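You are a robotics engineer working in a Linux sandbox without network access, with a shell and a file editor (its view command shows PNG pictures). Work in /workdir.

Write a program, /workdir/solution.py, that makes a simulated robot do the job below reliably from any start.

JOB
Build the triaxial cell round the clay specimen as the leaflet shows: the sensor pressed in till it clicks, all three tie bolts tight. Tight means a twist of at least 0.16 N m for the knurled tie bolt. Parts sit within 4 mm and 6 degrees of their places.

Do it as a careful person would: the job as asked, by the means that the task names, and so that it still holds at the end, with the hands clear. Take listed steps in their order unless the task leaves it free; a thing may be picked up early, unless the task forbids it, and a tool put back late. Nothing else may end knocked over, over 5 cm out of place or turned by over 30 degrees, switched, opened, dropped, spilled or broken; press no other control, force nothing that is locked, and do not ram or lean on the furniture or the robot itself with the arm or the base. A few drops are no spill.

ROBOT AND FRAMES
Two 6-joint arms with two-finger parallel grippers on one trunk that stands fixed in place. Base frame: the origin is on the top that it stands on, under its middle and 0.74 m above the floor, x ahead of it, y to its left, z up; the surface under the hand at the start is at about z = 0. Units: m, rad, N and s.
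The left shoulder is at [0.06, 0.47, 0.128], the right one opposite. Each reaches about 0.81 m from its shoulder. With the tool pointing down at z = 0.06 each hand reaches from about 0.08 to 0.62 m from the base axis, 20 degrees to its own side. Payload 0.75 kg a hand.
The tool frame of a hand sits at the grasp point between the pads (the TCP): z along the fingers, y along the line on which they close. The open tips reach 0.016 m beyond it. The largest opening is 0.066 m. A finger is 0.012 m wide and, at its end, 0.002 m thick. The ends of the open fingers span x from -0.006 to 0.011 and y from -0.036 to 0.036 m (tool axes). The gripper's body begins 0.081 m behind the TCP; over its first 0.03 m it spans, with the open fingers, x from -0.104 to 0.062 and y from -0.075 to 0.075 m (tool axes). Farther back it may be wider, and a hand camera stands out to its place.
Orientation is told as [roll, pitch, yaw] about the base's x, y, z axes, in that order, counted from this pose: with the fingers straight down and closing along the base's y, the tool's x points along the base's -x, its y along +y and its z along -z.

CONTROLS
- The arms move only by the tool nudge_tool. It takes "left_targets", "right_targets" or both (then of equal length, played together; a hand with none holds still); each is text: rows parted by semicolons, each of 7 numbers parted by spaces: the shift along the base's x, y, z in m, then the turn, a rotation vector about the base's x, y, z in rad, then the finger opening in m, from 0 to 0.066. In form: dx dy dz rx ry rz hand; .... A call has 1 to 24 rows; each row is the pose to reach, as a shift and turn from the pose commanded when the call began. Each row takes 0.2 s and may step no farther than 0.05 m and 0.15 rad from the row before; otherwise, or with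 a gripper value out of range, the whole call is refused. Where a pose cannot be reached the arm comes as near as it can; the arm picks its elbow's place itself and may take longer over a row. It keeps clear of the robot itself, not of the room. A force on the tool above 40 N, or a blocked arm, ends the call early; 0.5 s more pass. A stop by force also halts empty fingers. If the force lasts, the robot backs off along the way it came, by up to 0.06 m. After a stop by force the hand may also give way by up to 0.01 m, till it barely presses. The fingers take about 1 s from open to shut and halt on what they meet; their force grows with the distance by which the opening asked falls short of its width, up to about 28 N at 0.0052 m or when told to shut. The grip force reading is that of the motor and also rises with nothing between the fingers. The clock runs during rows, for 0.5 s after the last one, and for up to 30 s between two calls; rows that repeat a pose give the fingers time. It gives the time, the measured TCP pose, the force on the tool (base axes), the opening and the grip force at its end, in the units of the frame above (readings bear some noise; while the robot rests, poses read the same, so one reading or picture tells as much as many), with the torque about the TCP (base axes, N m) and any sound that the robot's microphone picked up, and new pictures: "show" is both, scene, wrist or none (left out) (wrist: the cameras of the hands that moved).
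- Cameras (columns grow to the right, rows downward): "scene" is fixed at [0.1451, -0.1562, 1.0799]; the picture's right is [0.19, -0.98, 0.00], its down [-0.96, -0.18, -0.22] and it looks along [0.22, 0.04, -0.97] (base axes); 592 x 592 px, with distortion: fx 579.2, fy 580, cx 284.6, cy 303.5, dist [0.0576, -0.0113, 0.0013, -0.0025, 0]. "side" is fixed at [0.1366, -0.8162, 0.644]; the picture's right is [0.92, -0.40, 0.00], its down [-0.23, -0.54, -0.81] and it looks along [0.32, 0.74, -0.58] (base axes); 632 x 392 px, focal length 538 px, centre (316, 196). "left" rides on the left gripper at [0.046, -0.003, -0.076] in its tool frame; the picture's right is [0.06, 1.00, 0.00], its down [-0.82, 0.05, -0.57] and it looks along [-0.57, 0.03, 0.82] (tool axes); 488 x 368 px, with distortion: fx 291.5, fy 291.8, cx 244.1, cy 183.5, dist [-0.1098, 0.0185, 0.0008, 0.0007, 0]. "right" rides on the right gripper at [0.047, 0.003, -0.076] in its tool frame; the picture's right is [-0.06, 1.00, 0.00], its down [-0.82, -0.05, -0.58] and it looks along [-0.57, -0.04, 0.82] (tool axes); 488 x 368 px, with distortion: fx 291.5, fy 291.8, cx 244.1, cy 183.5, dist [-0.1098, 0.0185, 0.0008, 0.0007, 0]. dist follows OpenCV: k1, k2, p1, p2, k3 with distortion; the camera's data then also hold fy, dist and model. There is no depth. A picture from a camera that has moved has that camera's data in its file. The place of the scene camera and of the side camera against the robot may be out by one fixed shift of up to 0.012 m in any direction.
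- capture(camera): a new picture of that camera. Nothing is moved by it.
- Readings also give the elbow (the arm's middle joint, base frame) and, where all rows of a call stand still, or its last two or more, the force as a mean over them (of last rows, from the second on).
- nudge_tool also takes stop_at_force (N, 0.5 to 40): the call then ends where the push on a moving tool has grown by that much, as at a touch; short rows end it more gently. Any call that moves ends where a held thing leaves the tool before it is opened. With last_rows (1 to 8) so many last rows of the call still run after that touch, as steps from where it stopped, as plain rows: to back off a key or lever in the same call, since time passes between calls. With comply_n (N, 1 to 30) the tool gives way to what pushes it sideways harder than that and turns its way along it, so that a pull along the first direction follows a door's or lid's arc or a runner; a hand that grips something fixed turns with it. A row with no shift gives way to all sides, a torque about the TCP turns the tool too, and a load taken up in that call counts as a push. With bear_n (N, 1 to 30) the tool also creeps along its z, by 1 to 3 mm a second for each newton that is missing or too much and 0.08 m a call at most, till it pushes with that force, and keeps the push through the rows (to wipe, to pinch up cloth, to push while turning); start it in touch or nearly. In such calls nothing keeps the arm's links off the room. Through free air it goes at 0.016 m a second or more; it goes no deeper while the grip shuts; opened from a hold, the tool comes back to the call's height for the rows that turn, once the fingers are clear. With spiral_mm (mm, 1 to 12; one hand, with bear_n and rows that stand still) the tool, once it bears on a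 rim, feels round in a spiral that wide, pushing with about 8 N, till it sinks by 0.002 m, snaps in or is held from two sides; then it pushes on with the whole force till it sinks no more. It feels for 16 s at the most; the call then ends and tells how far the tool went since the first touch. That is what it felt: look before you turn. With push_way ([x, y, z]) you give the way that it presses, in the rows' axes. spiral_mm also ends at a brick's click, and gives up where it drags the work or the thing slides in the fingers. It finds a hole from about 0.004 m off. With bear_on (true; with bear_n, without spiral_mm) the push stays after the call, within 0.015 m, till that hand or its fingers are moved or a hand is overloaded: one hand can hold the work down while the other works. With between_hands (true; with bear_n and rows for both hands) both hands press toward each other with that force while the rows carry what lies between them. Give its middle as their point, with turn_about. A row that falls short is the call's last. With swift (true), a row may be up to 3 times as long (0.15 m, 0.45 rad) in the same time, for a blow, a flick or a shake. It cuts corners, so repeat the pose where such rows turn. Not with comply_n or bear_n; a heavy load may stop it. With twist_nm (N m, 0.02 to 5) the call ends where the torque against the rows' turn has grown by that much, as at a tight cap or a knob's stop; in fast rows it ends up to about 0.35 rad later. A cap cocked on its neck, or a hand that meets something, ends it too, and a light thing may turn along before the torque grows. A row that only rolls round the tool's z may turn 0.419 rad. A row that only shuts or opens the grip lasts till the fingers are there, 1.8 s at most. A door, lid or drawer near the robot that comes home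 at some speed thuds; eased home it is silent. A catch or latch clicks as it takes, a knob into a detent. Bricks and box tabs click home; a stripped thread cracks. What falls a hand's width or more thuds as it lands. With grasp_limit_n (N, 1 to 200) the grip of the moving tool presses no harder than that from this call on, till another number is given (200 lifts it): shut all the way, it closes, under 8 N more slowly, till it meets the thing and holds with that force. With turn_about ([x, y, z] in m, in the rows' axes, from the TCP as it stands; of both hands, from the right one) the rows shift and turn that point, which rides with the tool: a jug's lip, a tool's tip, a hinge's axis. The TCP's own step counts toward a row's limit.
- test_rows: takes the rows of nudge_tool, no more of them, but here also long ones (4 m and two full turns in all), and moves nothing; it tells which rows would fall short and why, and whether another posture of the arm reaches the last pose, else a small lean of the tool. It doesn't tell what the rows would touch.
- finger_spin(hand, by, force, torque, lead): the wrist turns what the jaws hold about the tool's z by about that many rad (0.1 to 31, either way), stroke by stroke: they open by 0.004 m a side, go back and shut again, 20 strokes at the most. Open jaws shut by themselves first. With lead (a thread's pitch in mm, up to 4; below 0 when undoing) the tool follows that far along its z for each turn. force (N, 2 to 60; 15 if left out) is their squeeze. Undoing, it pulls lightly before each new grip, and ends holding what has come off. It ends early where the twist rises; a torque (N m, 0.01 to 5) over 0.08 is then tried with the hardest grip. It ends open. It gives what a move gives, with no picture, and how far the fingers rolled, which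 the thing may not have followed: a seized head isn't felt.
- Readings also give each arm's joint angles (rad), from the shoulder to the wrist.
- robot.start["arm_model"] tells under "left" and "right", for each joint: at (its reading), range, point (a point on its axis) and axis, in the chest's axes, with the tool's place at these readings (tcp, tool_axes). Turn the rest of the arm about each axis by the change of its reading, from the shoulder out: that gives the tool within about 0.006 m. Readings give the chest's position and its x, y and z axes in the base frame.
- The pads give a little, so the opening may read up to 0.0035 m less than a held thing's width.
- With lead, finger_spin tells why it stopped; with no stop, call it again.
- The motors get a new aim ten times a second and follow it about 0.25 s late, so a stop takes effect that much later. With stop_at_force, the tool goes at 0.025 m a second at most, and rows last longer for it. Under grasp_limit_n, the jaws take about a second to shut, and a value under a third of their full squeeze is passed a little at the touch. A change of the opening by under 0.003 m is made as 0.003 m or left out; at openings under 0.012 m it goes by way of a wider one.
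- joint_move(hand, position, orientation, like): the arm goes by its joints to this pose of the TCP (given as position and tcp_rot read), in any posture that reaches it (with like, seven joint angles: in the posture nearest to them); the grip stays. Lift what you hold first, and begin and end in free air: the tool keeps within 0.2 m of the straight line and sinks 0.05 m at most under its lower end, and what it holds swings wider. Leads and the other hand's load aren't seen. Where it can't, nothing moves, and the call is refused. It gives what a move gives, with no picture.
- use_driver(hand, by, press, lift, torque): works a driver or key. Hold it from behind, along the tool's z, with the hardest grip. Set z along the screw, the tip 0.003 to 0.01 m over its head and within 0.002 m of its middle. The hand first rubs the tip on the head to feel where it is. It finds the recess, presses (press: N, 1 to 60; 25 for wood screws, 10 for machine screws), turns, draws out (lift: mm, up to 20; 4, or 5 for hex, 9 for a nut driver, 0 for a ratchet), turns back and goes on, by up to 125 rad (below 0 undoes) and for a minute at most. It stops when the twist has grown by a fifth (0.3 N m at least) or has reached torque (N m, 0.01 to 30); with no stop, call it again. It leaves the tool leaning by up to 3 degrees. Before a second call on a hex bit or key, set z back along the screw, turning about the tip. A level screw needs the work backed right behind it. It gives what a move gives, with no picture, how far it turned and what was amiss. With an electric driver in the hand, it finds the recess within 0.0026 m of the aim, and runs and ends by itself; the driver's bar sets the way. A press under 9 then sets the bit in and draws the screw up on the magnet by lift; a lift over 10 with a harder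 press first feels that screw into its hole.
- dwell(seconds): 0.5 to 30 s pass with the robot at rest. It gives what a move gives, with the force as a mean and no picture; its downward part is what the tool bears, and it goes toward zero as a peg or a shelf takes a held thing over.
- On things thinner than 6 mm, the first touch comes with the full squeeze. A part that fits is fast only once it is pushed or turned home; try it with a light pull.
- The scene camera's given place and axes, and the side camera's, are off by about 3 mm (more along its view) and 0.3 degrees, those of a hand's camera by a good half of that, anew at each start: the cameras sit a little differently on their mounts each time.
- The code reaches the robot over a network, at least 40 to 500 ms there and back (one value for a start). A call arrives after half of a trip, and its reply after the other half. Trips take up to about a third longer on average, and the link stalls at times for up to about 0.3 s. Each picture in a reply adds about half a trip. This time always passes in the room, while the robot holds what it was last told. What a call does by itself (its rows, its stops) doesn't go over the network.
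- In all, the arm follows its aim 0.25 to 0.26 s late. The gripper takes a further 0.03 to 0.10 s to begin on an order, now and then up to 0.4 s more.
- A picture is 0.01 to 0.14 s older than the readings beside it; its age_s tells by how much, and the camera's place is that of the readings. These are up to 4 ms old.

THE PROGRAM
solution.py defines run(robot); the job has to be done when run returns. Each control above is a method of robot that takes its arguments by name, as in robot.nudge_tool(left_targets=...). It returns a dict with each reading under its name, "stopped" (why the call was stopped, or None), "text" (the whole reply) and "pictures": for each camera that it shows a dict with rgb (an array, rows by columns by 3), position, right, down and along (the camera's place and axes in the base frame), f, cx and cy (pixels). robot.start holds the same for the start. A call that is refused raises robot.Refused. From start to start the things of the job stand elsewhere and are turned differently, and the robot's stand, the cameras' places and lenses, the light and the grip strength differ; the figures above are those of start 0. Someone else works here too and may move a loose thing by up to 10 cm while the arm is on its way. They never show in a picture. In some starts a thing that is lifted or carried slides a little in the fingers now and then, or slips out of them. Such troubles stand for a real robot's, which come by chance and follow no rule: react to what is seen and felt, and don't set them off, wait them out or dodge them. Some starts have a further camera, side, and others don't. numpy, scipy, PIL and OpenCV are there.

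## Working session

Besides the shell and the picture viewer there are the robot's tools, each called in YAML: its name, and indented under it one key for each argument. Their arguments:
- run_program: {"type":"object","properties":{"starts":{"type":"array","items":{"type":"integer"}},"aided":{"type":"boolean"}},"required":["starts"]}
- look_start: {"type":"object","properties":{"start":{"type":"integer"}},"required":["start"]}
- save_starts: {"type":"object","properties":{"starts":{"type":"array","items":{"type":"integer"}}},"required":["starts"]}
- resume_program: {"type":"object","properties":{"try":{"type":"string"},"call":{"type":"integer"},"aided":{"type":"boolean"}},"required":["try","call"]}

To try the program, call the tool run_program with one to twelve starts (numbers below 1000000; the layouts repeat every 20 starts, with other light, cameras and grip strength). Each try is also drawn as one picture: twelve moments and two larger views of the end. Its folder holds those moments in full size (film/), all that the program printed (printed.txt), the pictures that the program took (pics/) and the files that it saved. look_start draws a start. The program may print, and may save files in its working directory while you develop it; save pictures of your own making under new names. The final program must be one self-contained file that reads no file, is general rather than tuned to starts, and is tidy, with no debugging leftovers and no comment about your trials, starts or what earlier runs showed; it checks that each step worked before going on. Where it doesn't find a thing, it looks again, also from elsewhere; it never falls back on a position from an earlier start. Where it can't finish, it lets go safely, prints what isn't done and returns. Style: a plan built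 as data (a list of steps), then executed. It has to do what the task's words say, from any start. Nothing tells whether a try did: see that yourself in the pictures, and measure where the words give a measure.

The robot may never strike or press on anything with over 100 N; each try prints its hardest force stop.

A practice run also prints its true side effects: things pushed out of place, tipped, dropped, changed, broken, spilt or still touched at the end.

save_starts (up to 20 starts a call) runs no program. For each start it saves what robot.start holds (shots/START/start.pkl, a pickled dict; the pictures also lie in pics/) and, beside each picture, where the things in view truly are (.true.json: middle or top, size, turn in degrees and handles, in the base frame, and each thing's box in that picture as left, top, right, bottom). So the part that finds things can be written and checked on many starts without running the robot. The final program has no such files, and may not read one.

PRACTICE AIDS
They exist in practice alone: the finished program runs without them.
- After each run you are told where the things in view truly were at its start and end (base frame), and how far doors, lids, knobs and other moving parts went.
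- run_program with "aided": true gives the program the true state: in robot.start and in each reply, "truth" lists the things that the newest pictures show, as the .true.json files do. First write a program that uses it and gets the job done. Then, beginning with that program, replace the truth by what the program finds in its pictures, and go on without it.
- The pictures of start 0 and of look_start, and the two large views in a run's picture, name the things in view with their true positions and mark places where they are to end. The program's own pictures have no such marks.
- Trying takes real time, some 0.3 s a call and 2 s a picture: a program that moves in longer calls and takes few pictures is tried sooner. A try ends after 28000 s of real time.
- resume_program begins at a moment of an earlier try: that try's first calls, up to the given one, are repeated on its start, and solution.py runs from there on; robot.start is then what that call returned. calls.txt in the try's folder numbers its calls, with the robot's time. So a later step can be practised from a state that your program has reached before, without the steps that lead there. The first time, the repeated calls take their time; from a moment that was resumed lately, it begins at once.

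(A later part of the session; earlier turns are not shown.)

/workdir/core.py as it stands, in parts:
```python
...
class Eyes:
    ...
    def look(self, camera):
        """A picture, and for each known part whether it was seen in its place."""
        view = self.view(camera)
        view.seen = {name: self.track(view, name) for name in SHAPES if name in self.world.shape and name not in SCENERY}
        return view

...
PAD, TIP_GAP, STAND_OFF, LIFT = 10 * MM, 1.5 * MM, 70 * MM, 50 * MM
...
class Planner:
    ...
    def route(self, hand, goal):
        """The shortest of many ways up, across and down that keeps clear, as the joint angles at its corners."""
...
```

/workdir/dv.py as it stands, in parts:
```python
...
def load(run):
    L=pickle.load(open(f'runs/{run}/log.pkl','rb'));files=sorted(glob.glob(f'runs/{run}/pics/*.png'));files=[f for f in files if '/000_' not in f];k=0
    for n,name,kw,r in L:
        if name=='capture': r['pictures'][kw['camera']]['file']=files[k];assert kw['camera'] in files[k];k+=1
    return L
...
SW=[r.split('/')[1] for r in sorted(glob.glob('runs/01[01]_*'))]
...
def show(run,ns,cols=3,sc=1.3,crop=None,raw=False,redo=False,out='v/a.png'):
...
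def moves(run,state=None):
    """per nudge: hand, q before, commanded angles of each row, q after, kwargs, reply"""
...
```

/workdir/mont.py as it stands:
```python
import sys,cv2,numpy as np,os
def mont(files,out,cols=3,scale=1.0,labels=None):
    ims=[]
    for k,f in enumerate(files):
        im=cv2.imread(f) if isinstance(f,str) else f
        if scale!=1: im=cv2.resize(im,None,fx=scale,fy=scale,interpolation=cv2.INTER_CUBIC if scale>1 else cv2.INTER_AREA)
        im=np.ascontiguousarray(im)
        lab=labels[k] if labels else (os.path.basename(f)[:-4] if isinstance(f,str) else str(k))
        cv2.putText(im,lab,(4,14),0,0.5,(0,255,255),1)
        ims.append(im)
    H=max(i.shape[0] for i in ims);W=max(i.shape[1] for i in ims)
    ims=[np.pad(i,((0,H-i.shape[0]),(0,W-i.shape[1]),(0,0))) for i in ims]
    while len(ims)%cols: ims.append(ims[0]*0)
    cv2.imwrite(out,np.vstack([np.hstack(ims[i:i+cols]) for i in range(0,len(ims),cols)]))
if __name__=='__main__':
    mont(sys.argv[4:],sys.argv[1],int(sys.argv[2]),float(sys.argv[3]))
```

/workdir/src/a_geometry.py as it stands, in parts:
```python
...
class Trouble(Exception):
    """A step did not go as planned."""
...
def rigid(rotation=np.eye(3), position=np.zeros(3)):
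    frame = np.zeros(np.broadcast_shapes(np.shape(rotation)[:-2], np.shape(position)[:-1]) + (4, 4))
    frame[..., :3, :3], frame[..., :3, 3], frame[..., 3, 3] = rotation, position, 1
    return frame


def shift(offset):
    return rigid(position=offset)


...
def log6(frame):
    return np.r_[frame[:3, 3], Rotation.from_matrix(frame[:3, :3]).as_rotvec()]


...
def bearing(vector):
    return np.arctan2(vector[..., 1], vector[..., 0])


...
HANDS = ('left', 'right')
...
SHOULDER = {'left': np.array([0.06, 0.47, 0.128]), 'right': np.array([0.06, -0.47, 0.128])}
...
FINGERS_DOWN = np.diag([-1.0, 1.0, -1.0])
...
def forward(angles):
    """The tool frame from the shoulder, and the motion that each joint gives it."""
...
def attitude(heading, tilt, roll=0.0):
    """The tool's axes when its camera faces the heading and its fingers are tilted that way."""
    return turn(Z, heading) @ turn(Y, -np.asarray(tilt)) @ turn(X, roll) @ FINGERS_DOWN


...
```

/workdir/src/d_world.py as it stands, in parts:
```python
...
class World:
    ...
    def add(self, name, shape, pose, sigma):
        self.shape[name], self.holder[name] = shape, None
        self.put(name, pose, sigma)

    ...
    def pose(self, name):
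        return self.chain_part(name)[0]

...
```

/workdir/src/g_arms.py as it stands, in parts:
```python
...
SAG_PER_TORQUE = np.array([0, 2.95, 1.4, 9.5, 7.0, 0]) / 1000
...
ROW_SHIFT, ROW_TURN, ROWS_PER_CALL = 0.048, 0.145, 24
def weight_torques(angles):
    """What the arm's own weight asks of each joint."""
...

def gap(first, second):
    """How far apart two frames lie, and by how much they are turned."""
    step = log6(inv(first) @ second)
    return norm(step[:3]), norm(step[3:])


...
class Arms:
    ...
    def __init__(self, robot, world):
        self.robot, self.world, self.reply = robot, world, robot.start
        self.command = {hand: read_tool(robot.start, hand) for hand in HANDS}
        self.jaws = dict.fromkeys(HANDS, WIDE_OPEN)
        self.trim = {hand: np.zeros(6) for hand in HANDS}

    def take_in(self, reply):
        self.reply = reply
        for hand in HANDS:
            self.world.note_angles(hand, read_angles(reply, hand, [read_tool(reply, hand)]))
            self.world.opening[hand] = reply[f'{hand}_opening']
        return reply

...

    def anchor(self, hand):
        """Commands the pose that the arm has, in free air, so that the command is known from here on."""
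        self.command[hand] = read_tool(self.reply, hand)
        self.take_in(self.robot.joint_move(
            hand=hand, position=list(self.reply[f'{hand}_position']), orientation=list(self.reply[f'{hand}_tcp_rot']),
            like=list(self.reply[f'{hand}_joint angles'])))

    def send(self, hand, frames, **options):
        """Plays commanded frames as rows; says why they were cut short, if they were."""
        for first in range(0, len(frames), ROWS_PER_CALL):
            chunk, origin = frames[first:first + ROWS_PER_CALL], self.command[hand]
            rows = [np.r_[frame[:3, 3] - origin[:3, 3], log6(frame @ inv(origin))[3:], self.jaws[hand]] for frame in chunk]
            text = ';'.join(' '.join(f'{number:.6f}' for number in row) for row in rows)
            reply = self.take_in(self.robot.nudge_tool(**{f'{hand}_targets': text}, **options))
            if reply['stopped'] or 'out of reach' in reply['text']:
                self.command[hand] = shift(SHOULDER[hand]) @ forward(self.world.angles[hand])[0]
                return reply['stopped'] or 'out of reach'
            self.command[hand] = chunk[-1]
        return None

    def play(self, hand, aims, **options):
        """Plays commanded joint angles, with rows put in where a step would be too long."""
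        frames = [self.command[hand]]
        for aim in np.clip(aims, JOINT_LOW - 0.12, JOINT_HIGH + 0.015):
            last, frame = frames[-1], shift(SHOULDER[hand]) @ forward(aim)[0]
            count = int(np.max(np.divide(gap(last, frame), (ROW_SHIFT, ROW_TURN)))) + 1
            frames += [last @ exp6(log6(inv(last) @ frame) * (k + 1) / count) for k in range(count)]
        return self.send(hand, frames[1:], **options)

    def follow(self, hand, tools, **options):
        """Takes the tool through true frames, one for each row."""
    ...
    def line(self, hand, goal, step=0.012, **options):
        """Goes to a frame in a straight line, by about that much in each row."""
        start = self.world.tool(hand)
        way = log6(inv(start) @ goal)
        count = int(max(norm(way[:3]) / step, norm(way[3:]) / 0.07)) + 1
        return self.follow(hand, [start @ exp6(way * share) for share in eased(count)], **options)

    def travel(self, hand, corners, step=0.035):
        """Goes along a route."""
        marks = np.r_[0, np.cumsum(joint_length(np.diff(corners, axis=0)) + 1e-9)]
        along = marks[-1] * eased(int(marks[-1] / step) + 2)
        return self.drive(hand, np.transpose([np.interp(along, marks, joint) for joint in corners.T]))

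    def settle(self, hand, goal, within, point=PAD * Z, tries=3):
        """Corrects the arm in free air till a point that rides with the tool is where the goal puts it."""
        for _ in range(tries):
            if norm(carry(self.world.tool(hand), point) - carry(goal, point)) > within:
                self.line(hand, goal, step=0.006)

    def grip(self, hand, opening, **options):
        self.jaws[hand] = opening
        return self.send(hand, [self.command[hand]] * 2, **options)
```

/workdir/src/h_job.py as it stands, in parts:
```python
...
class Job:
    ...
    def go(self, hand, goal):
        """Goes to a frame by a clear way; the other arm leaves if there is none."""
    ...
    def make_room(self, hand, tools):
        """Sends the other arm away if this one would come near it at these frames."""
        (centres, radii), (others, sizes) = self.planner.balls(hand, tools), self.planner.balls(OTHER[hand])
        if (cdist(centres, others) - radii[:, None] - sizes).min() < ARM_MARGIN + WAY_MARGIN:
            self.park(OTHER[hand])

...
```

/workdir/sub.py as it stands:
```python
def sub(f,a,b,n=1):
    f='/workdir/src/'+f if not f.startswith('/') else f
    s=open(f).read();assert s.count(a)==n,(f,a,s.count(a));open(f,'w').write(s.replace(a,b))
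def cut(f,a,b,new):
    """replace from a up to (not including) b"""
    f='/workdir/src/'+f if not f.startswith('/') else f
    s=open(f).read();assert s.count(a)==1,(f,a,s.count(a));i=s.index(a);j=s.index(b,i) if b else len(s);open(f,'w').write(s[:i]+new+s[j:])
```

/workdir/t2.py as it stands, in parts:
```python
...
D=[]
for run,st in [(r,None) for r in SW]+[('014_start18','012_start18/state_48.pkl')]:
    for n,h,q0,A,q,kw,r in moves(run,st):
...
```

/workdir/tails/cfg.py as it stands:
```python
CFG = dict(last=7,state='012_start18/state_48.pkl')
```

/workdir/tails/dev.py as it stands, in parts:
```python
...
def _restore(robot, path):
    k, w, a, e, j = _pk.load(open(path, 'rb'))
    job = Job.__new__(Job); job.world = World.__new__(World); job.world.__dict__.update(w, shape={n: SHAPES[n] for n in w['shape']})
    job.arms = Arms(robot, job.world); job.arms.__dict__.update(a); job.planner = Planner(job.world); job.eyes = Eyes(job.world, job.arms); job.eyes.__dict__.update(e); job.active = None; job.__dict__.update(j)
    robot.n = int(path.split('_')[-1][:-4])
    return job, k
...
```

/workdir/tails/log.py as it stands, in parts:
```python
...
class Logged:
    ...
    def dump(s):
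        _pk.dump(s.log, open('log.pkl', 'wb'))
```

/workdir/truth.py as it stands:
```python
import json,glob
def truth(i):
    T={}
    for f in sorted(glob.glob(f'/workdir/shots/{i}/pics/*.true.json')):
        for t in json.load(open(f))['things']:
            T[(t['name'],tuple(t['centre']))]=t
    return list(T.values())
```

```bash
cd /workdir && python3 - <<'E'
import pickle
L=pickle.load(open('runs/014_start18/log.pkl','rb'))
for n,name,kw,r in L:
    if 74<=n<=92 and name!='capture':
        print(n,name,{k:(v if not k.endswith('targets') else v.split(';')[-1]+' x%d'%len(v.split(';'))) for k,v in kw.items()})
        t=r['text']
        print('   ',' | '.join(l for l in t.split('\n') if not l.startswith(('left_j','right_j','chest','left_el','right_el')))[:900])
E
cat runs/014_start18/printed.txt | head -20; ls runs/014_start18 runs/014_start18/film
```

```text
76 nudge_tool {'right_targets': '0.000536 0.000926 -0.012244 -0.000330 -0.000377 -0.002774 0.000000 x8'}
    time_s: 202.6 | left_position: [0.3196, 0.059, 0.1573] | left_tcp_rot: [0.075, -0.527, -2.957] | left_ft_force: [0.6, -1.2, -0.4] | left_wrist_torque: [-0.07, -0.03, 0.05] | left_opening: 0.066 | left_gripper_force: 0.0 | right_position: [0.2178, 0.0251, 0.0801] | right_tcp_rot: [0.054, -0.951, 1.745] | right_ft_force: [-6.8, -7.3, -1.2] | right_wrist_torque: [0.04, -0.08, -0.27] | right_opening: 0.0213 | right_gripper_force: 33.6 | right joints allow a turn about the tool's z of: [4.887, -1.047]
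79 nudge_tool {'right_targets': '0.000000 0.000000 0.000000 0.000000 -0.000000 -0.000000 0.000000 x10', 'bear_n': 10, 'push_way': [0, 0, -1]}
    time_s: 206.6 | left_position: [0.3196, 0.059, 0.1574] | left_tcp_rot: [0.075, -0.527, -2.957] | left_ft_force: [-0.1, -0.8, -1.0] | left_mean force: [0.34, -0.22, -0.2] | left_wrist_torque: [-0.06, 0.03, 0.03] | left_opening: 0.066 | left_gripper_force: 0.2 | right_position: [0.2178, 0.029, 0.0738] | right_tcp_rot: [0.038, -0.977, 1.763] | right_ft_force: [-4.3, -7.9, 12.8] | right_mean force: [-4.01, -7.16, 8.85] | right_wrist_torque: [-0.27, 0.09, -0.01] | right_opening: 0.0213 | right_gripper_force: 33.3 | right joints allow a turn about the tool's z of: [5.061, -1.047]
82 nudge_tool {'right_targets': '0.000000 0.000000 0.000000 0.000000 -0.000000 -0.000000 0.000000 x10', 'bear_n': 18, 'push_way': [0, 0, -1]}
    time_s: 210.5 | left_position: [0.3195, 0.059, 0.1574] | left_tcp_rot: [0.075, -0.527, -2.957] | left_ft_force: [0.5, -0.3, 0.4] | left_mean force: [0.55, -0.31, -0.24] | left_wrist_torque: [-0.04, 0.01, 0.02] | left_opening: 0.066 | left_gripper_force: 0.1 | right_position: [0.2174, 0.0306, 0.0729] | right_tcp_rot: [0.033, -0.997, 1.765] | right_ft_force: [-6.2, -16.6, 21.7] | right_mean force: [-5.6, -14.09, 19.17] | right_wrist_torque: [-0.32, 0.17, 0.03] | right_opening: 0.0213 | right_gripper_force: 32.8 | right joints allow a turn about the tool's z of: [5.061, -0.873]
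85 nudge_tool {'right_targets': '0.000000 0.000000 0.000000 0.000000 -0.000000 -0.000000 0.000000 x10', 'bear_n': 28, 'push_way': [0, 0, -1]}
    time_s: 214.4 | left_position: [0.3195, 0.059, 0.1575] | left_tcp_rot: [0.075, -0.527, -2.957] | left_ft_force: [0.0, 0.0, -0.2] | left_mean force: [0.55, -0.3, -0.26] | left_wrist_torque: [-0.03, 0.02, 0.0] | left_opening: 0.066 | left_gripper_force: 0.0 | right_position: [0.216, 0.0358, 0.0632] | right_tcp_rot: [0.019, -1.027, 1.778] | right_ft_force: [-10.1, -18.8, 29.8] | right_mean force: [-8.77, -18.61, 26.8] | right_wrist_torque: [-0.33, 0.19, -0.18] | right_opening: 0.0216 | right_gripper_force: 32.5 | right joints allow a turn about the tool's z of: [5.236, -0.873]
88 nudge_tool {'right_targets': '0.000000 0.000000 0.000000 0.000000 -0.000000 -0.000000 0.037000 x2'}
    time_s: 216.7 | left_position: [0.3195, 0.059, 0.1575] | left_tcp_rot: [0.075, -0.527, -2.957] | left_ft_force: [0.7, 0.2, 0.8] | left_mean force: [0.92, -0.69, -0.01] | left_wrist_torque: [-0.06, -0.02, 0.02] | left_opening: 0.066 | left_gripper_force: 0.0 | right_position: [0.2187, 0.0323, 0.0426] | right_tcp_rot: [0.037, -0.993, 1.758] | right_ft_force: [-0.7, 1.5, -4.6] | right_mean force: [-7.62, -14.07, 23.36] | right_wrist_torque: [-0.02, -0.27, -0.36] | right_opening: 0.036 | right_gripper_force: 16.9 | right joints allow a turn about the tool's z of: [5.236, -0.873] | stops so far: 1, the hardest at 40 N | stopped in row 1 (right hand): the force on the tool passed its limit at 40 N (the readings are from after the stop); the commanded pose is now the measured one
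89 nudge_tool {'right_targets': '0.016378 -0.053079 0.051724 0.030860 -0.015563 -0.003157 0.037000 x12'}
    time_s: 219.9 | left_position: [0.3195, 0.0592, 0.1577] | left_tcp_rot: [0.075, -0.527, -2.957] | left_ft_force: [0.0, 0.3, -0.8] | left_wrist_torque: [-0.04, 0.02, -0.01] | left_opening: 0.066 | left_gripper_force: 0.0 | right_position: [0.2363, -0.0192, 0.0965] | right_tcp_rot: [-0.016, -1.026, 1.801] | right_ft_force: [1.5, 2.2, -1.3] | right_wrist_torque: [-0.08, -0.04, 0.04] | right_opening: 0.0372 | right_gripper_force: 0.0 | right joints allow a turn about the tool's z of: [5.061, -0.873] | stops so far: 1, the hardest at 40 N
92 dwell {'seconds': 0.5}
    time_s: 222.3 | left_position: [0.3195, 0.0592, 0.1577] | left_tcp_rot: [0.075, -0.527, -2.957] | left_ft_force: [-0.4, 0.0, -0.4] | left_mean force: [0.34, -0.47, 0.21] | left_wrist_torque: [-0.04, -0.01, -0.02] | left_opening: 0.066 | left_gripper_force: 0.0 | right_position: [0.2362, -0.0191, 0.0966] | right_tcp_rot: [-0.016, -1.026, 1.801] | right_ft_force: [1.0, 1.7, -0.1] | right_mean force: [1.52, 1.56, -0.78] | right_wrist_torque: [-0.04, -0.08, 0.05] | right_opening: 0.0372 | right_gripper_force: 0.0 | stops so far: 1, the hardest at 40 N
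step 0 sensor call 49
time_s: 206.6
left_position: [0.3196, 0.059, 0.1574]
left_tcp_rot: [0.075, -0.527, -2.957]
left_ft_force: [-0.1, -0.8, -1.0]
left_mean force: [0.34, -0.22, -0.2]
left_wrist_torque: [-0.06, 0.03, 0.03]
left_opening: 0.066
left_gripper_force: 0.2
left_joint angles: [0.817, 0.6, 0.0, 1.011, 0.489, 1.744, -2.087]
left_elbow: [0.2101, 0.311, 0.3419]
right_position: [0.2178, 0.029, 0.0738]
right_tcp_rot: [0.038, -0.977, 1.763]
right_ft_force: [-4.3, -7.9, 12.8]
right_mean force: [-4.01, -7.16, 8.85]
right_wrist_torque: [-0.27, 0.09, -0.01]
right_opening: 0.0213
right_gripper_force: 33.3
right_joint angles: [1.044, 0.38, 0.0, 1.916, 1.532, 0.613, -1.993]
right_elbow: [0.1441, -0.326, 0.385]
runs/014_start18:
calls.txt
dev.txt
film
film.png
log.pkl
looks.pkl
pics
printed.txt
solution.py
state_124.pkl
state_160.pkl
state_196.pkl
state_49.pkl
state_92.pkl

runs/014_start18/film:
00_139s.png
01_159s.png
02_180s.png
03_203s.png
04_228s.png
05_254s.png
06_300s.png
07_336s.png
08_373s.png
09_415s.png
10_441s.png
11_491s.png
```

```bash
cd /workdir && grep -n "STEP 0" -A60 runs/014_start18/dev.txt | head -80
```

```text
1:STEP 0 sensor call 49 cpu 0
2-TAKE sensor right cost 2.5 [ 16.6 -37.5]
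3-  51 move r 28 rows t=153 miss [0.9 0.9 3.9] 
4-  52 look right ok: sr b3  
5-  53 move r 4 rows t=156 miss [-0.5  0.4  0.2] 
6-  54 look right ok: sr  
7-  55 move r 4 rows t=159 miss [ 0.7  0.3 -0.6] 
8-  56 look right ok: sr  
9-  57 grip r 0 -> 21.6 32.9 
10-  58 move r 5 rows t=164 miss [ 0.3  0.1 -1.8] 
11-  59 look right ok: sr  
12-     in hand vs plan [ 0.6  0.5 -1.5 13.5  1.8  2.6]
13-  61 move l 15 rows t=172 miss [0.3 0.5 1.4] 
14-  63 move r 36 rows t=186 miss [ 0.9 -1.7 -2. ] 
15-  64 look right ok: hd sr s1 cp te  
16-  65 look left ok: be sr te  BAD head stone 1
17-  66 move r 2 rows t=189 miss [ 0.6 -1.1 -1.8] 
18-  67 move r 1 rows t=191 miss [1.2 0.8 0.7] 
19-  68 move r 1 rows t=193 miss [ 0.7 -1.1 -2.2] 
20-  69 move r 1 rows t=194 miss [0.6 0.5 0.2] 
21-  70 look right ok: be hd sr s1 cp te  
22-  71 look left ok: be te  BAD head sensor stone 1
23-  72 move r 2 rows t=198 miss [ 0.8 -1.  -2.5] 
24-  73 move r 1 rows t=199 miss [-0.1  0.6 -1.1] 
25-  74 look right ok: be hd sr s1 cp te  
26-  75 look left ok: be te  BAD head sensor stone 1
27-     offset sensor [ 0.2 -0.2 -1.9] lean 0.1
28-  76 move r 4 rows t=203 miss [-1.1  0.5  4.1] 
29-  77 look right ok: be sr s1 cp te  
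30-  78 look left ok: be sr te  BAD head stone 1
31-  80 look right ok: be sr s1 cp te  
32-  81 look left ok: be sr te  BAD head stone 1
33-  83 look right ok: be hd sr s1 cp te  
34-  84 look left ok: be te  BAD head sensor stone 1
35-  86 look right ok: hd s1 cp te  BAD base sensor
36-  87 look left ok: be sr te  BAD head stone 1
37-  88 grip r 37 -> 36.0 16.9 stopped in row 1 (right hand): the force on the tool passed its limit at 40 N (the readings are from after the stop); the commanded pose is now the measured one
38-  89 move r 8 rows t=220 miss [ 2.8  4.7 14.2] 
39-  90 look right ok: hd s1 cp te  BAD base sensor
40-  91 look left ok: be te  BAD head sensor stone 1
41-     offset sensor [  2.4   0.3 -31.1] lean 7.9
42-STEP 1 stone 1 call 92 cpu 7
43-TAKE stone 1 left cost 1.6 [-91.7 -22.5]
44-  93 move l 17 rows t=228 miss [-1.5  1.5 -0.3] 
45-  94 look left ok: hd s1 te  
46-  95 move l 6 rows t=232 miss [-0.2  1.3 -0.9] 
47-  96 look left ok: s1 te  
48-  97 move l 1 rows t=234 miss [1.1 0.5 0.2] 
49-  98 move l 2 rows t=236 miss [-0.2 -1.   0.3] 
50-  99 look left ok: s1  BAD tube
51-  100 grip l 0 -> 33.300000000000004 33.2 
52-  101 move l 5 rows t=240 miss [-0.3 -0.5 -1.9] 
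53-  102 look left ok: s1  BAD tube
54-     in hand vs plan [ 0.5 -0.3 -0.1 -3.7  1.   1.3]
55-  103 move r 9 rows t=245 miss [0.3 3.2 8.2] 
56-  105 move l 21 rows t=254 miss [-0.5  0.3 -1.1] 
57-  106 look left ok: be s1  
58-  107 look right ok: be s1 te  BAD sensor
59-  108 move l 2 rows t=258 miss [-0.4 -1.  -1.5] 
60-  109 move l 1 rows t=259 miss [ 0.1 -1.5 -0.8] 
61-  110 move l 1 rows t=261 miss [-0.5 -0.3 -3. ] 
```

```bash
cd /workdir && python3 - <<'E'
from dv import *
show('014_start18',[65,71,75,78,81,84,87,91],cols=4,sc=3,crop=('base',[0,-106,55],150),raw=True)
E
```

```text
(no output)
```

View /workdir/v/a.png

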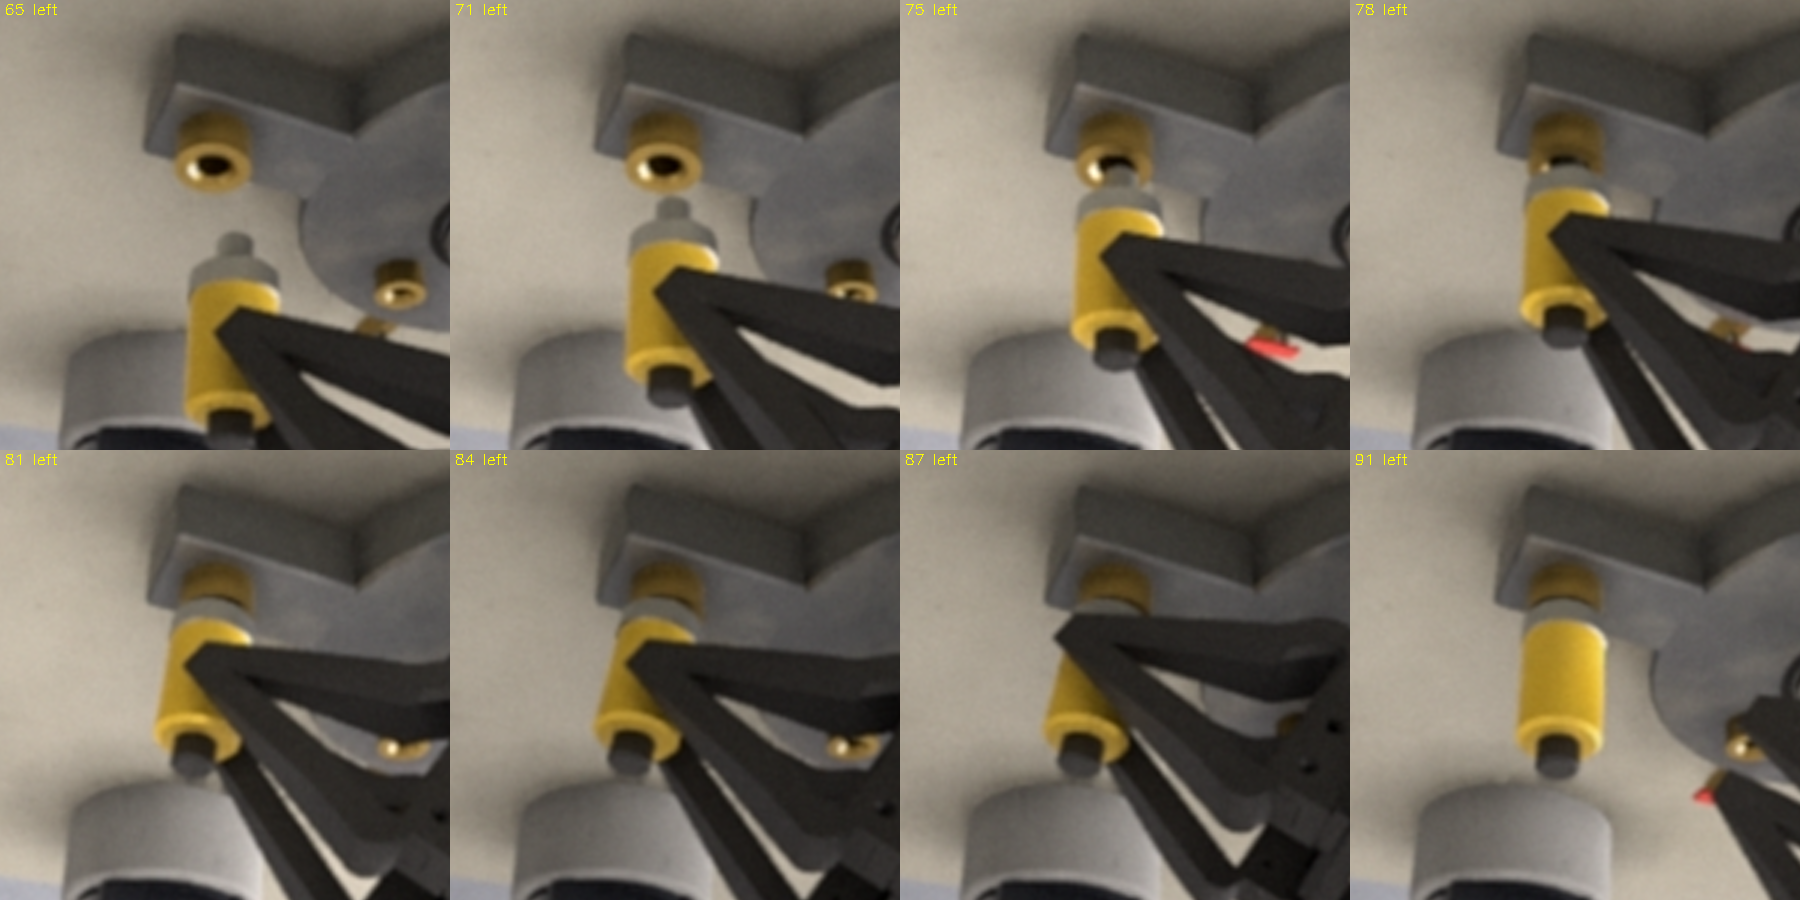

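```bash
cd /workdir && cat > t_k.py <<'E'
from dv import *
import matplotlib; matplotlib.use('Agg'); import matplotlib.pyplot as plt
def tau(r,h,q):
    T,M=forward(q);F=np.array(r.get(h+'_mean force',r[h+'_ft_force']));N=np.array(r[h+'_wrist_torque'])
    return M.T@np.r_[F,N+np.cross(T[:3,3],F)]
D=[]
for run,st in [(r,None) for r in SW]+[('014_start18','012_start18/state_48.pkl')]:
    for n,h,q0,C,q1,kw,r in moves(run,st):
        if r['stopped'] or 'bear_n' in kw: continue
        D.append(np.r_[run.startswith('014'),h=='left',C[-1]-q1,tau(r,h,q1),weight_torques(q1),n])
D=np.array(D)
fig,ax=plt.subplots(2,3,figsize=(16,10))
for j in range(6):
    a=ax.flat[j];x=(D[:,2+j]+SAG_PER_TORQUE[j]*D[:,14+j])*1000;y=D[:,8+j]
    for m,c in ((D[:,0]==0,'k'),((D[:,0]==1)&(D[:,1]==0),'r'),((D[:,0]==1)&(D[:,1]==1),'b')): a.plot(x[m],y[m],c+'.',ms=4)
    a.set_title('q%d'%(j+1));a.grid()
plt.tight_layout();plt.savefig('v/a.png',dpi=80)
E
python3 t_k.py
```

```text
Traceback (most recent call last):
  File "/workdir/t_k.py", line 2, in <module>
    import matplotlib; matplotlib.use('Agg'); import matplotlib.pyplot as plt
    ^^^^^^^^^^^^^^^^^
ModuleNotFoundError: No module named 'matplotlib'
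```

View /workdir/v/a.png

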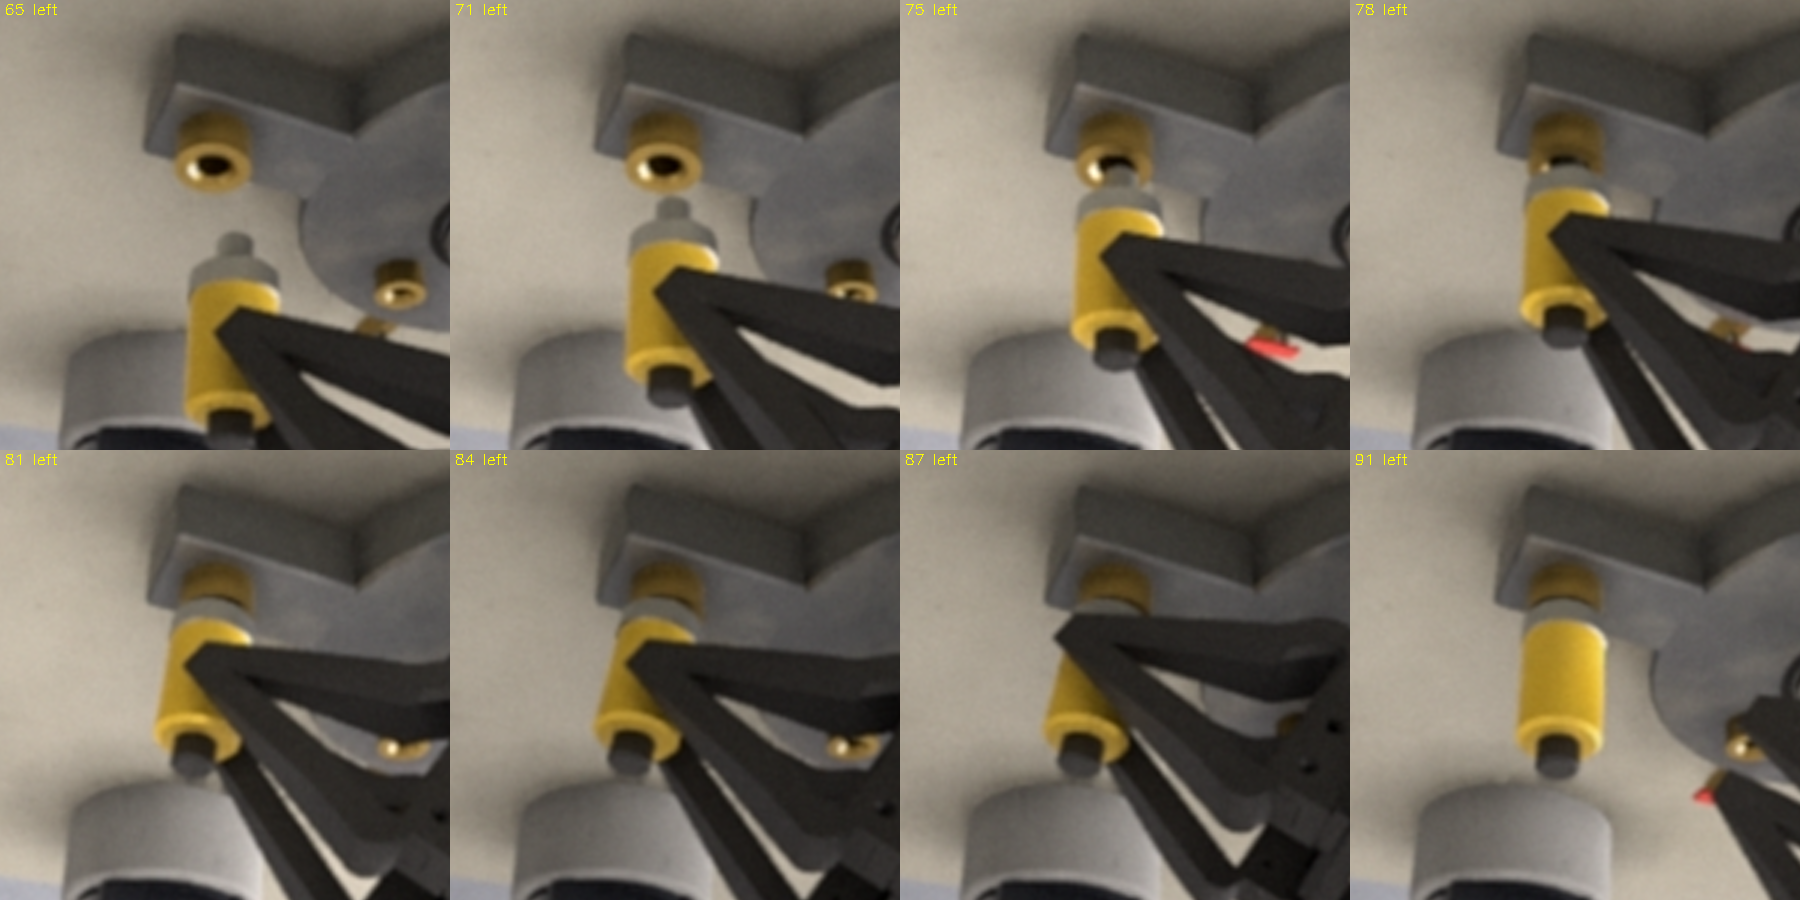

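```bash
cd /workdir && cat > plot.py <<'E'
import numpy as np,cv2
from mont import mont
COL=[(0,0,0),(0,0,255),(255,0,0),(0,160,0),(200,0,200),(0,160,200)]
def panel(series,size=(520,380),line=False,lim=None):
    W,H=size;im=np.full((H,W,3),255,np.uint8)
    xs=np.concatenate([np.ravel(s[0]) for s in series]);ys=np.concatenate([np.ravel(s[1]) for s in series])
    x0,x1,y0,y1=lim or (np.nanmin(xs),np.nanmax(xs)+1e-9,np.nanmin(ys),np.nanmax(ys)+1e-9)
    f=lambda x,y:(int(45+(x-x0)/(x1-x0)*(W-55)),int(H-22-(y-y0)/(y1-y0)*(H-42)))
    def ticks(a,b):
        s=10**np.floor(np.log10((b-a)/3));s*=[1,2,5][int(np.searchsorted([2.2,5.5],(b-a)/3/s))];return np.arange(np.ceil(a/s),np.floor(b/s)+1)*s
    for t in ticks(x0,x1): cv2.line(im,f(t,y0),f(t,y1),(150,150,150) if abs(t)<1e-9 else (225,225,225));cv2.putText(im,'%.4g'%t,(f(t,y0)[0]-10,H-6),0,.38,(0,0,0))
    for t in ticks(y0,y1): cv2.line(im,f(x0,t),f(x1,t),(150,150,150) if abs(t)<1e-9 else (225,225,225));cv2.putText(im,'%.4g'%t,(2,f(x0,t)[1]+4),0,.38,(0,0,0))
    for s,c in zip(series,COL*3):
        P=[f(x,y) for x,y in zip(s[0],s[1]) if np.isfinite(x+y)]
        for p in P: cv2.circle(im,p,2,c,-1)
        if line and P: cv2.polylines(im,[np.array(P)],False,c)
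    return im
def plots(panels,cols=3,labels=None,out='v/a.png'): mont(panels,out,cols,1,labels or ['']*len(panels))
E
python3 - <<'E'
s=open('/workdir/t_k.py').read()
s=s.replace("import matplotlib; matplotlib.use('Agg'); import matplotlib.pyplot as plt","from plot import *")
s=s[:s.index('fig,ax')]+'''ms=[D[:,0]==0,(D[:,0]==1)&(D[:,1]==0),(D[:,0]==1)&(D[:,1]==1)]
plots([panel([(((D[:,2+j]+SAG_PER_TORQUE[j]*D[:,14+j])*1000)[m],D[m,8+j]) for m in ms]) for j in range(6)],3,['q%d'%(j+1) for j in range(6)])
'''
open('/workdir/t_k.py','w').write(s)
E
python3 t_k.py
```

```text
(no output)
```

View /workdir/v/a.png

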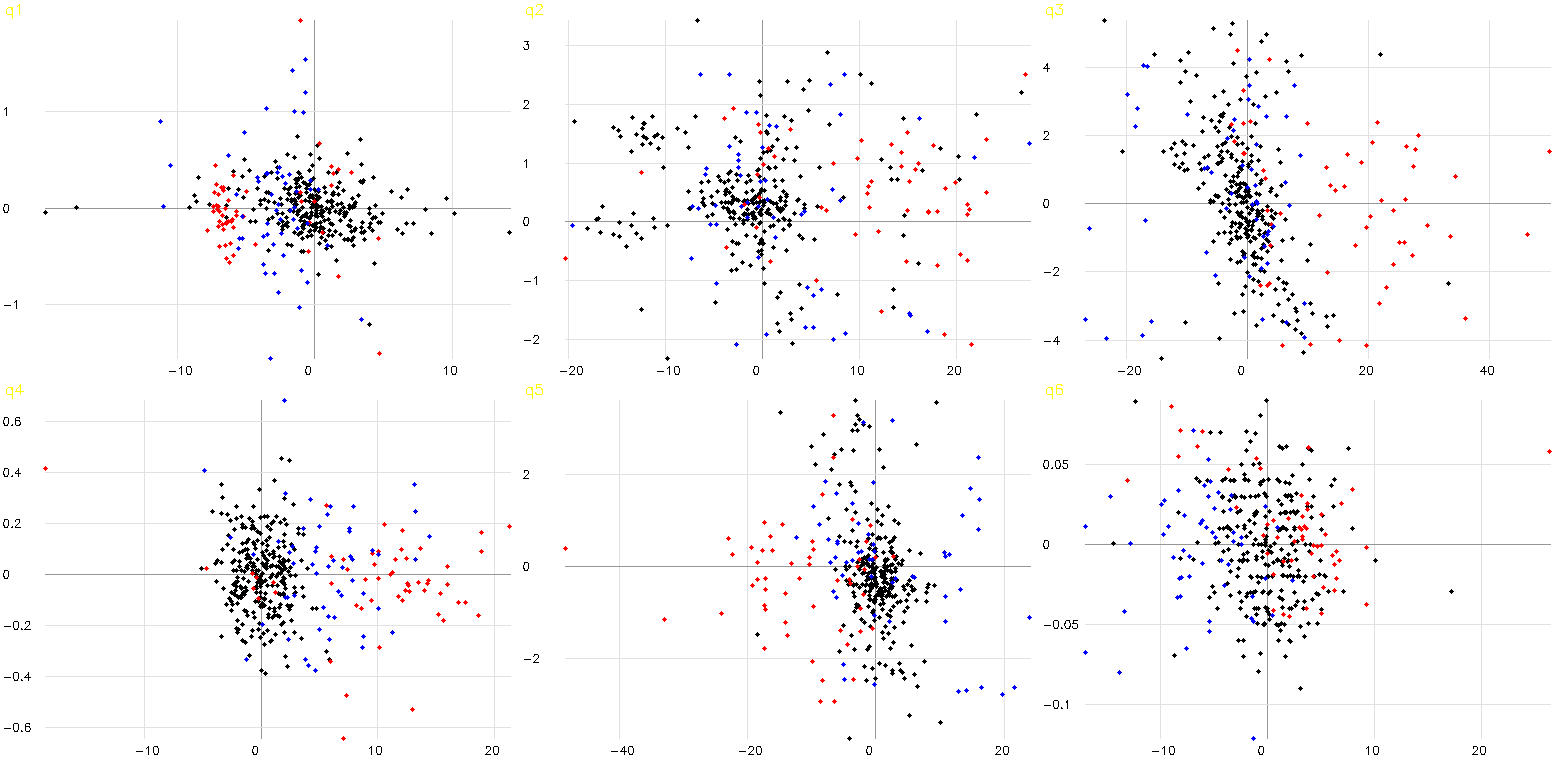

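```bash
cd /workdir && cat > t_k2.py <<'E'
from dv import *
from plot import *
import sys
ps=[];lb=[]
for hand in HANDS:
    D=[]
    for run,st in [('012_start18',None),('014_start18','012_start18/state_48.pkl')]:
        for n,h,q0,C,q1,kw,r in moves(run,st):
            if h!=hand or (st is None and n>48): continue
            A=forward(q1)[0];B=forward(C[-1]+SAG_PER_TORQUE*weight_torques(q1))[0]
            D.append(np.r_[n,(A-B)[:3,3]*1000,log6(inv(B)@A)[3:]*1000,(q1-C[-1]-SAG_PER_TORQUE*weight_torques(q1))*1000])
            if r['stopped'] or 'out of reach' in r['text']: print(n,h,r['stopped'])
    D=np.array(D)
    ps+=[panel([(D[:,0],D[:,1+j]) for j in range(3)],line=True,lim=(0,200,-12,12)),panel([(D[:,0],D[:,4+j]) for j in range(3)],line=True,lim=(0,200,-30,30)),panel([(D[:,0],D[:,7+j]) for j in (1,2,4)],line=True,lim=(0,200,-40,40))]
    lb+=[hand+' xyz',hand+' rot tool',hand+' q2 q3 q5']
plots(ps,3,lb)
E
python3 t_k2.py
```

```text
88 right stopped in row 1 (right hand): the force on the tool passed its limit at 40 N (the readings are from after the stop); the commanded pose is now the measured one
```

View /workdir/v/a.png

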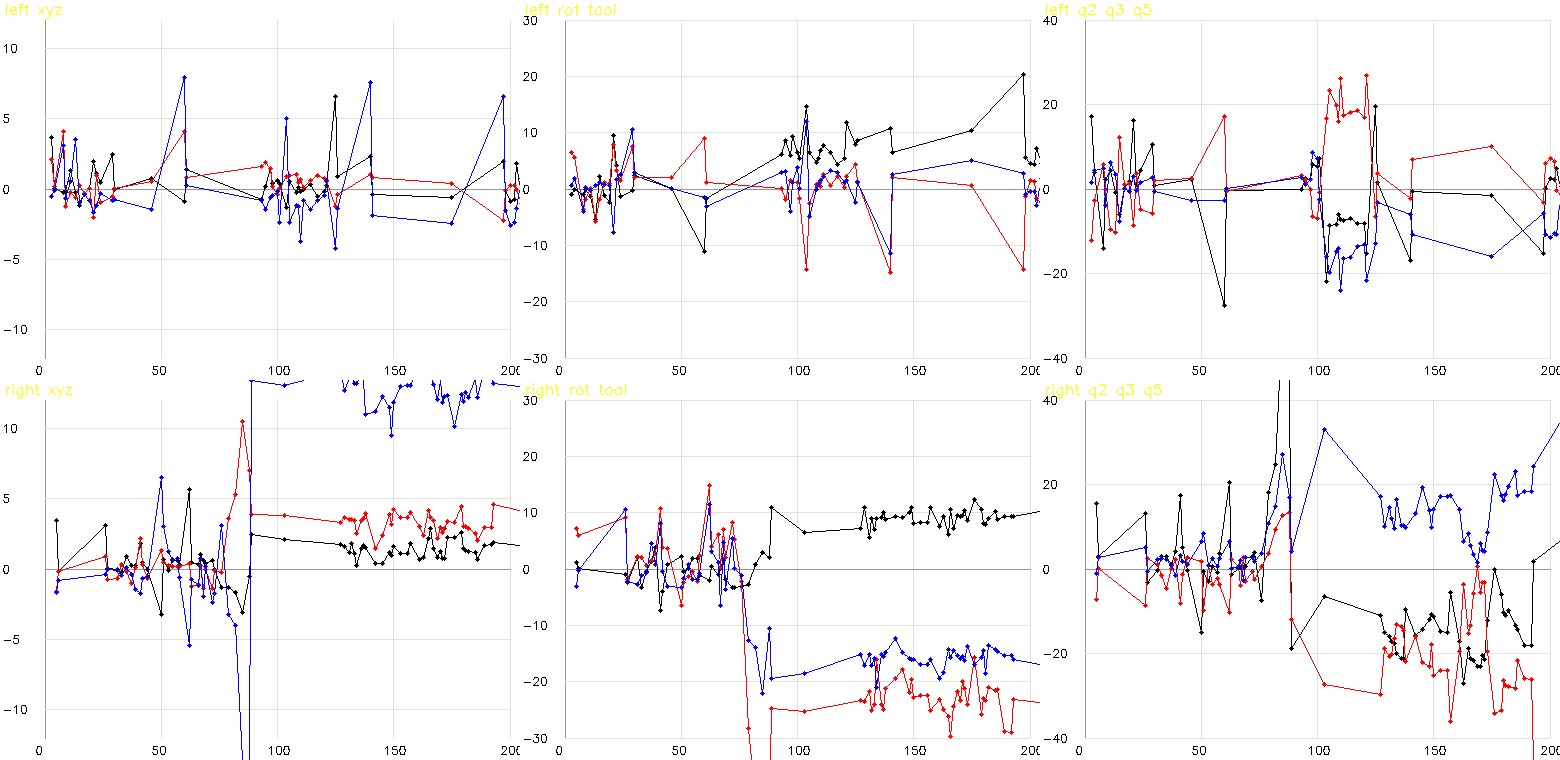

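```bash
cd /workdir && cat > t_k3.py <<'E'
from dv import *
from plot import *
def tau(r,h,q):
    T,M=forward(q);F=np.array(r.get(h+'_mean force',r[h+'_ft_force']));N=np.array(r[h+'_wrist_torque'])
    return M.T@np.r_[F,N+np.cross(T[:3,3],F)]
for run in ['005_start6','006_start4','007_start4','007_start9','008_start4','009_start4']:
    try: L=pickle.load(open(f'runs/{run}/log.pkl','rb'))
    except Exception as e: print(run,e);continue
    print(run,len(L),type(L[1]),[type(x) for x in L[1]])
E
python3 t_k3.py; ls runs/00[5-9]*; head -c 1500 runs/006_start4/printed.txt
```

```text
005_start6 [Errno 2] No such file or directory: 'runs/005_start6/log.pkl'
006_start4 13 <class 'tuple'> [<class 'str'>, <class 'dict'>, <class 'dict'>, <class 'dict'>]
007_start4 184 <class 'tuple'> [<class 'str'>, <class 'numpy.ndarray'>, <class 'numpy.ndarray'>, <class 'numpy.ndarray'>, <class 'float'>, <class 'NoneType'>, <class 'dict'>]
007_start9 184 <class 'tuple'> [<class 'str'>, <class 'numpy.ndarray'>, <class 'numpy.ndarray'>, <class 'numpy.ndarray'>, <class 'float'>, <class 'NoneType'>, <class 'dict'>]
008_start4 [Errno 2] No such file or directory: 'runs/008_start4/log.pkl'
009_start4 [Errno 2] No such file or directory: 'runs/009_start4/log.pkl'
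runs/005_start6:
calls.txt
film
film.png
pics
printed.txt
solution.py

runs/006_start4:
calls.txt
film
film.png
log.pkl
pics
printed.txt
solution.py

runs/007_start4:
calls.txt
film
film.png
log.pkl
pics
printed.txt
solution.py

runs/007_start9:
calls.txt
film
film.png
log.pkl
pics
printed.txt
solution.py

runs/008_start4:
calls.txt
film
film.png
pics
printed.txt
solution.py

runs/009_start4:
calls.txt
film
film.png
pics
printed.txt
solution.py
angles: [0.878, 0.168, 0.0, 1.176, -0.002, 1.808, 0.876]
right_elbow: [0.1287, -0.386, 0.4142]
chest position: [-0.0002, 0.0002, 0.1279]
chest axes: [[1.0, 0.0, 0.0], [0.0, 1.0, 0.0], [0.0, 0.0, 1.0]]
 angles: [0.878, 0.169, 0.0, 1.176, -0.002, 1.808, 0.876]
right_elbow: [0.13, -0.3859, 0.4139]
chest position: [-0.0002, 0.0002, 0.1279]
chest axes: [[1.0, 0.0, 0.0], [0.0, 1.0, 0.0], [0.0, 0.0, 1.0]]
left None 3.8s [ 0.6 -0.7 -6.3] dq [ 0.2 13.2  7.9 -3.   1.6 -3.2] sag [-0.1 -5.4 -3.6  1.1 -0.7  1.4] band [ 2.9 18.   6.   3.5  5.1  4.8]
right None 4.6s [ 1.2 -1.1 -6.8] dq [-2.7 16.6  6.2  2.  -3.8 -3.3] sag [ 1.2 -5.4 -2.8 -0.5  1.7  1.5] band [ 2.3 12.   9.6  3.8  4.6  3.2]
left None 6.4s [ 1.5 -1.7 -5.1] dq [-4.5 12.2  0.8  7.3 -2.2 -0.5] sag [  1.9 -10.8  -4.   -2.2   0.2   1.7] band [ 1.8 15.   5.8  5.4  4.5  4.9]
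right None 6.6s [-0.6  0.4 -4.4] dq [ 2.4 10.2 -1.7 -2.4  6.4  5.2] sag [  0.2 -10.   -2.    0.1  -1.2  -0.9] band [1.7 9.4 9.1 3.6 3.  2. ]
right None 6.6s [-1.2  1.4 -6.5] dq [ 2.7 10.5  5.   1.9 -1.1  2.8] sag [ -0.1 -10.6  -2.4  -0.2  -1.2  -2.1] band [1.7 9.5 9.2 3.6 3.  2.7]
right None 1.4s [ 0.8  1.4 -6.7] dq [-0.6 10.6  5.6  0.4 -5.1 -2.5] sag [  0.2 -15.4  -4.9  -0.4   1.1  -1. ] band [ 1.6 12.1 10.6  3.7  4.2  2.1]
right None 6.6s [ 1.   1.5 -4.3] dq [-0.8  9.  -0.2  0.  -3.3 -2.4] sag [  0.2 -16.2  -4.9  -0.4   1.6   0.1] band [ 1.6 12.2 10.6  3.7  4.3  2.7]
left None 7.0s [-0.9  0.2 -2. ] dq [ 1.9 -1.   8.  -1.7 -1.6 -0.2] sag [  1.1 -10.3  -7.5  -1.5
```

```bash
cd /workdir && python3 - <<'E'
from sub import *
cut('g_arms.py','    def anchor(self, hand):','    def play(self',"""    def anchor(self, hand):
        \"\"\"Tells an arm in free air to stay where it is, so that its command is known again.\"\"\"
        angles = self.world.angles[hand]
        self.command[hand] = frame = tool_read_at(hand, angles - SAG_PER_TORQUE * weight_torques(angles))
        self.take_in(self.robot.joint_move(
            hand=hand, position=list(frame[:3, 3]), like=list(self.reply[f'{hand}_joint angles']),
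            orientation=list(Rotation.from_matrix(frame[:3, :3] @ FINGERS_DOWN).as_euler('xyz'))))
        self.trim[hand] = np.zeros(6)
        self.adrift.discard(hand)

    def lose_track(self, hands):
        \"\"\"The robot has set the command to a pose that it measured, which is known only roughly.\"\"\"
        for hand in hands:
            self.command[hand] = tool_read_at(hand, self.world.angles[hand])
            self.adrift.add(hand)

    def send(self, hand, frames, **options):
        \"\"\"Plays commanded frames as rows; says why they were cut short, if they were.\"\"\"
        for first in range(0, len(frames), ROWS_PER_CALL):
            chunk, origin = frames[first:first + ROWS_PER_CALL], self.command[hand]
            rows = [np.r_[frame[:3, 3] - origin[:3, 3], log6(frame @ inv(origin))[3:], self.jaws[hand]] for frame in chunk]
            text = ';'.join(' '.join(f'{number:.6f}' for number in row) for row in rows)
            reply = self.take_in(self.robot.nudge_tool(**{f'{hand}_targets': text}, **options))
            if reply['stopped'] or 'out of reach' in reply['text']:
                self.lose_track(HANDS)
                return reply['stopped'] or 'out of reach'
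            self.command[hand] = chunk[-1]
        return None

""")
sub('g_arms.py',"last, frame = frames[-1], shift(SHOULDER[hand]) @ forward(aim)[0]","last, frame = frames[-1], tool_read_at(hand, aim)")
sub('g_arms.py',"        self.trim = {hand: np.zeros(6) for hand in HANDS}\n","        self.trim = {hand: np.zeros(6) for hand in HANDS}\n        self.adrift = set(HANDS)\n")
sub('g_arms.py',"def gap(first","def tool_read_at(hand, angles):\n    return shift(SHOULDER[hand]) @ forward(angles)[0]\n\n\ndef gap(first")
sub('g_arms.py','''        """Goes along a route."""
''','''        """Goes along a route."""
        if hand in self.adrift:
            self.anchor(hand)
''')
sub('h_job.py',"""        for hand in HANDS:
            self.arms.anchor(hand)
""","")
E
cat > tails/stiff.py <<'E'
def run(robot):
    robot = Logged(robot)
    try:
        job, first = _restore(robot, '/workdir/runs/' + CFG['state'])
        w, a, h = job.world, job.arms, 'right'
        a.take_in(robot.dwell(seconds=0.5))
        ped = w.pose('base')[:3, 3] + 0.037 * Z
        goal = rigid(attitude(bearing(ped - SHOULDER[h]), 0.25), ped) @ shift(-PAD * Z)
        job.make_room(h, goal[None]); a.jaws[h] = 0.055
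        job.go(h, goal @ shift(-0.05 * Z)); job.eyes.look(h)
        a.line(h, goal); a.settle(h, goal, 0.001); a.grip(h, 0, grasp_limit_n=200)
        q0 = w.angles[h].copy(); rest = q0 - SAG_PER_TORQUE * weight_torques(q0); out = []
        for j, d in enumerate([0.05, 0.05, 0.05, 0.08, 0.06, 0.05]):
            for s in (0.33, 0.66, 1, 0.5, 0, -0.33, -0.66, -1, -0.5, 0):
                aim = rest + np.eye(6)[j] * d * s * (0.4 if j in (1, 2) and s < 0 else 1)
                st = a.play(h, [aim] * 4)
                out.append((j, aim, w.angles[h].copy(), dict(a.reply, pictures=None), st))
                if st: P('stopped', j, s, st); raise Trouble(st)
    except Exception:
        P(_tb.format_exc()); print(_tb.format_exc()[-600:])
    finally:
        _pk.dump(out, open('out.pkl', 'wb')); robot.dump()
E
./mk "dict(state='012_start18/state_48.pkl')" tails/stiff.py
```

```text
(no output)
```

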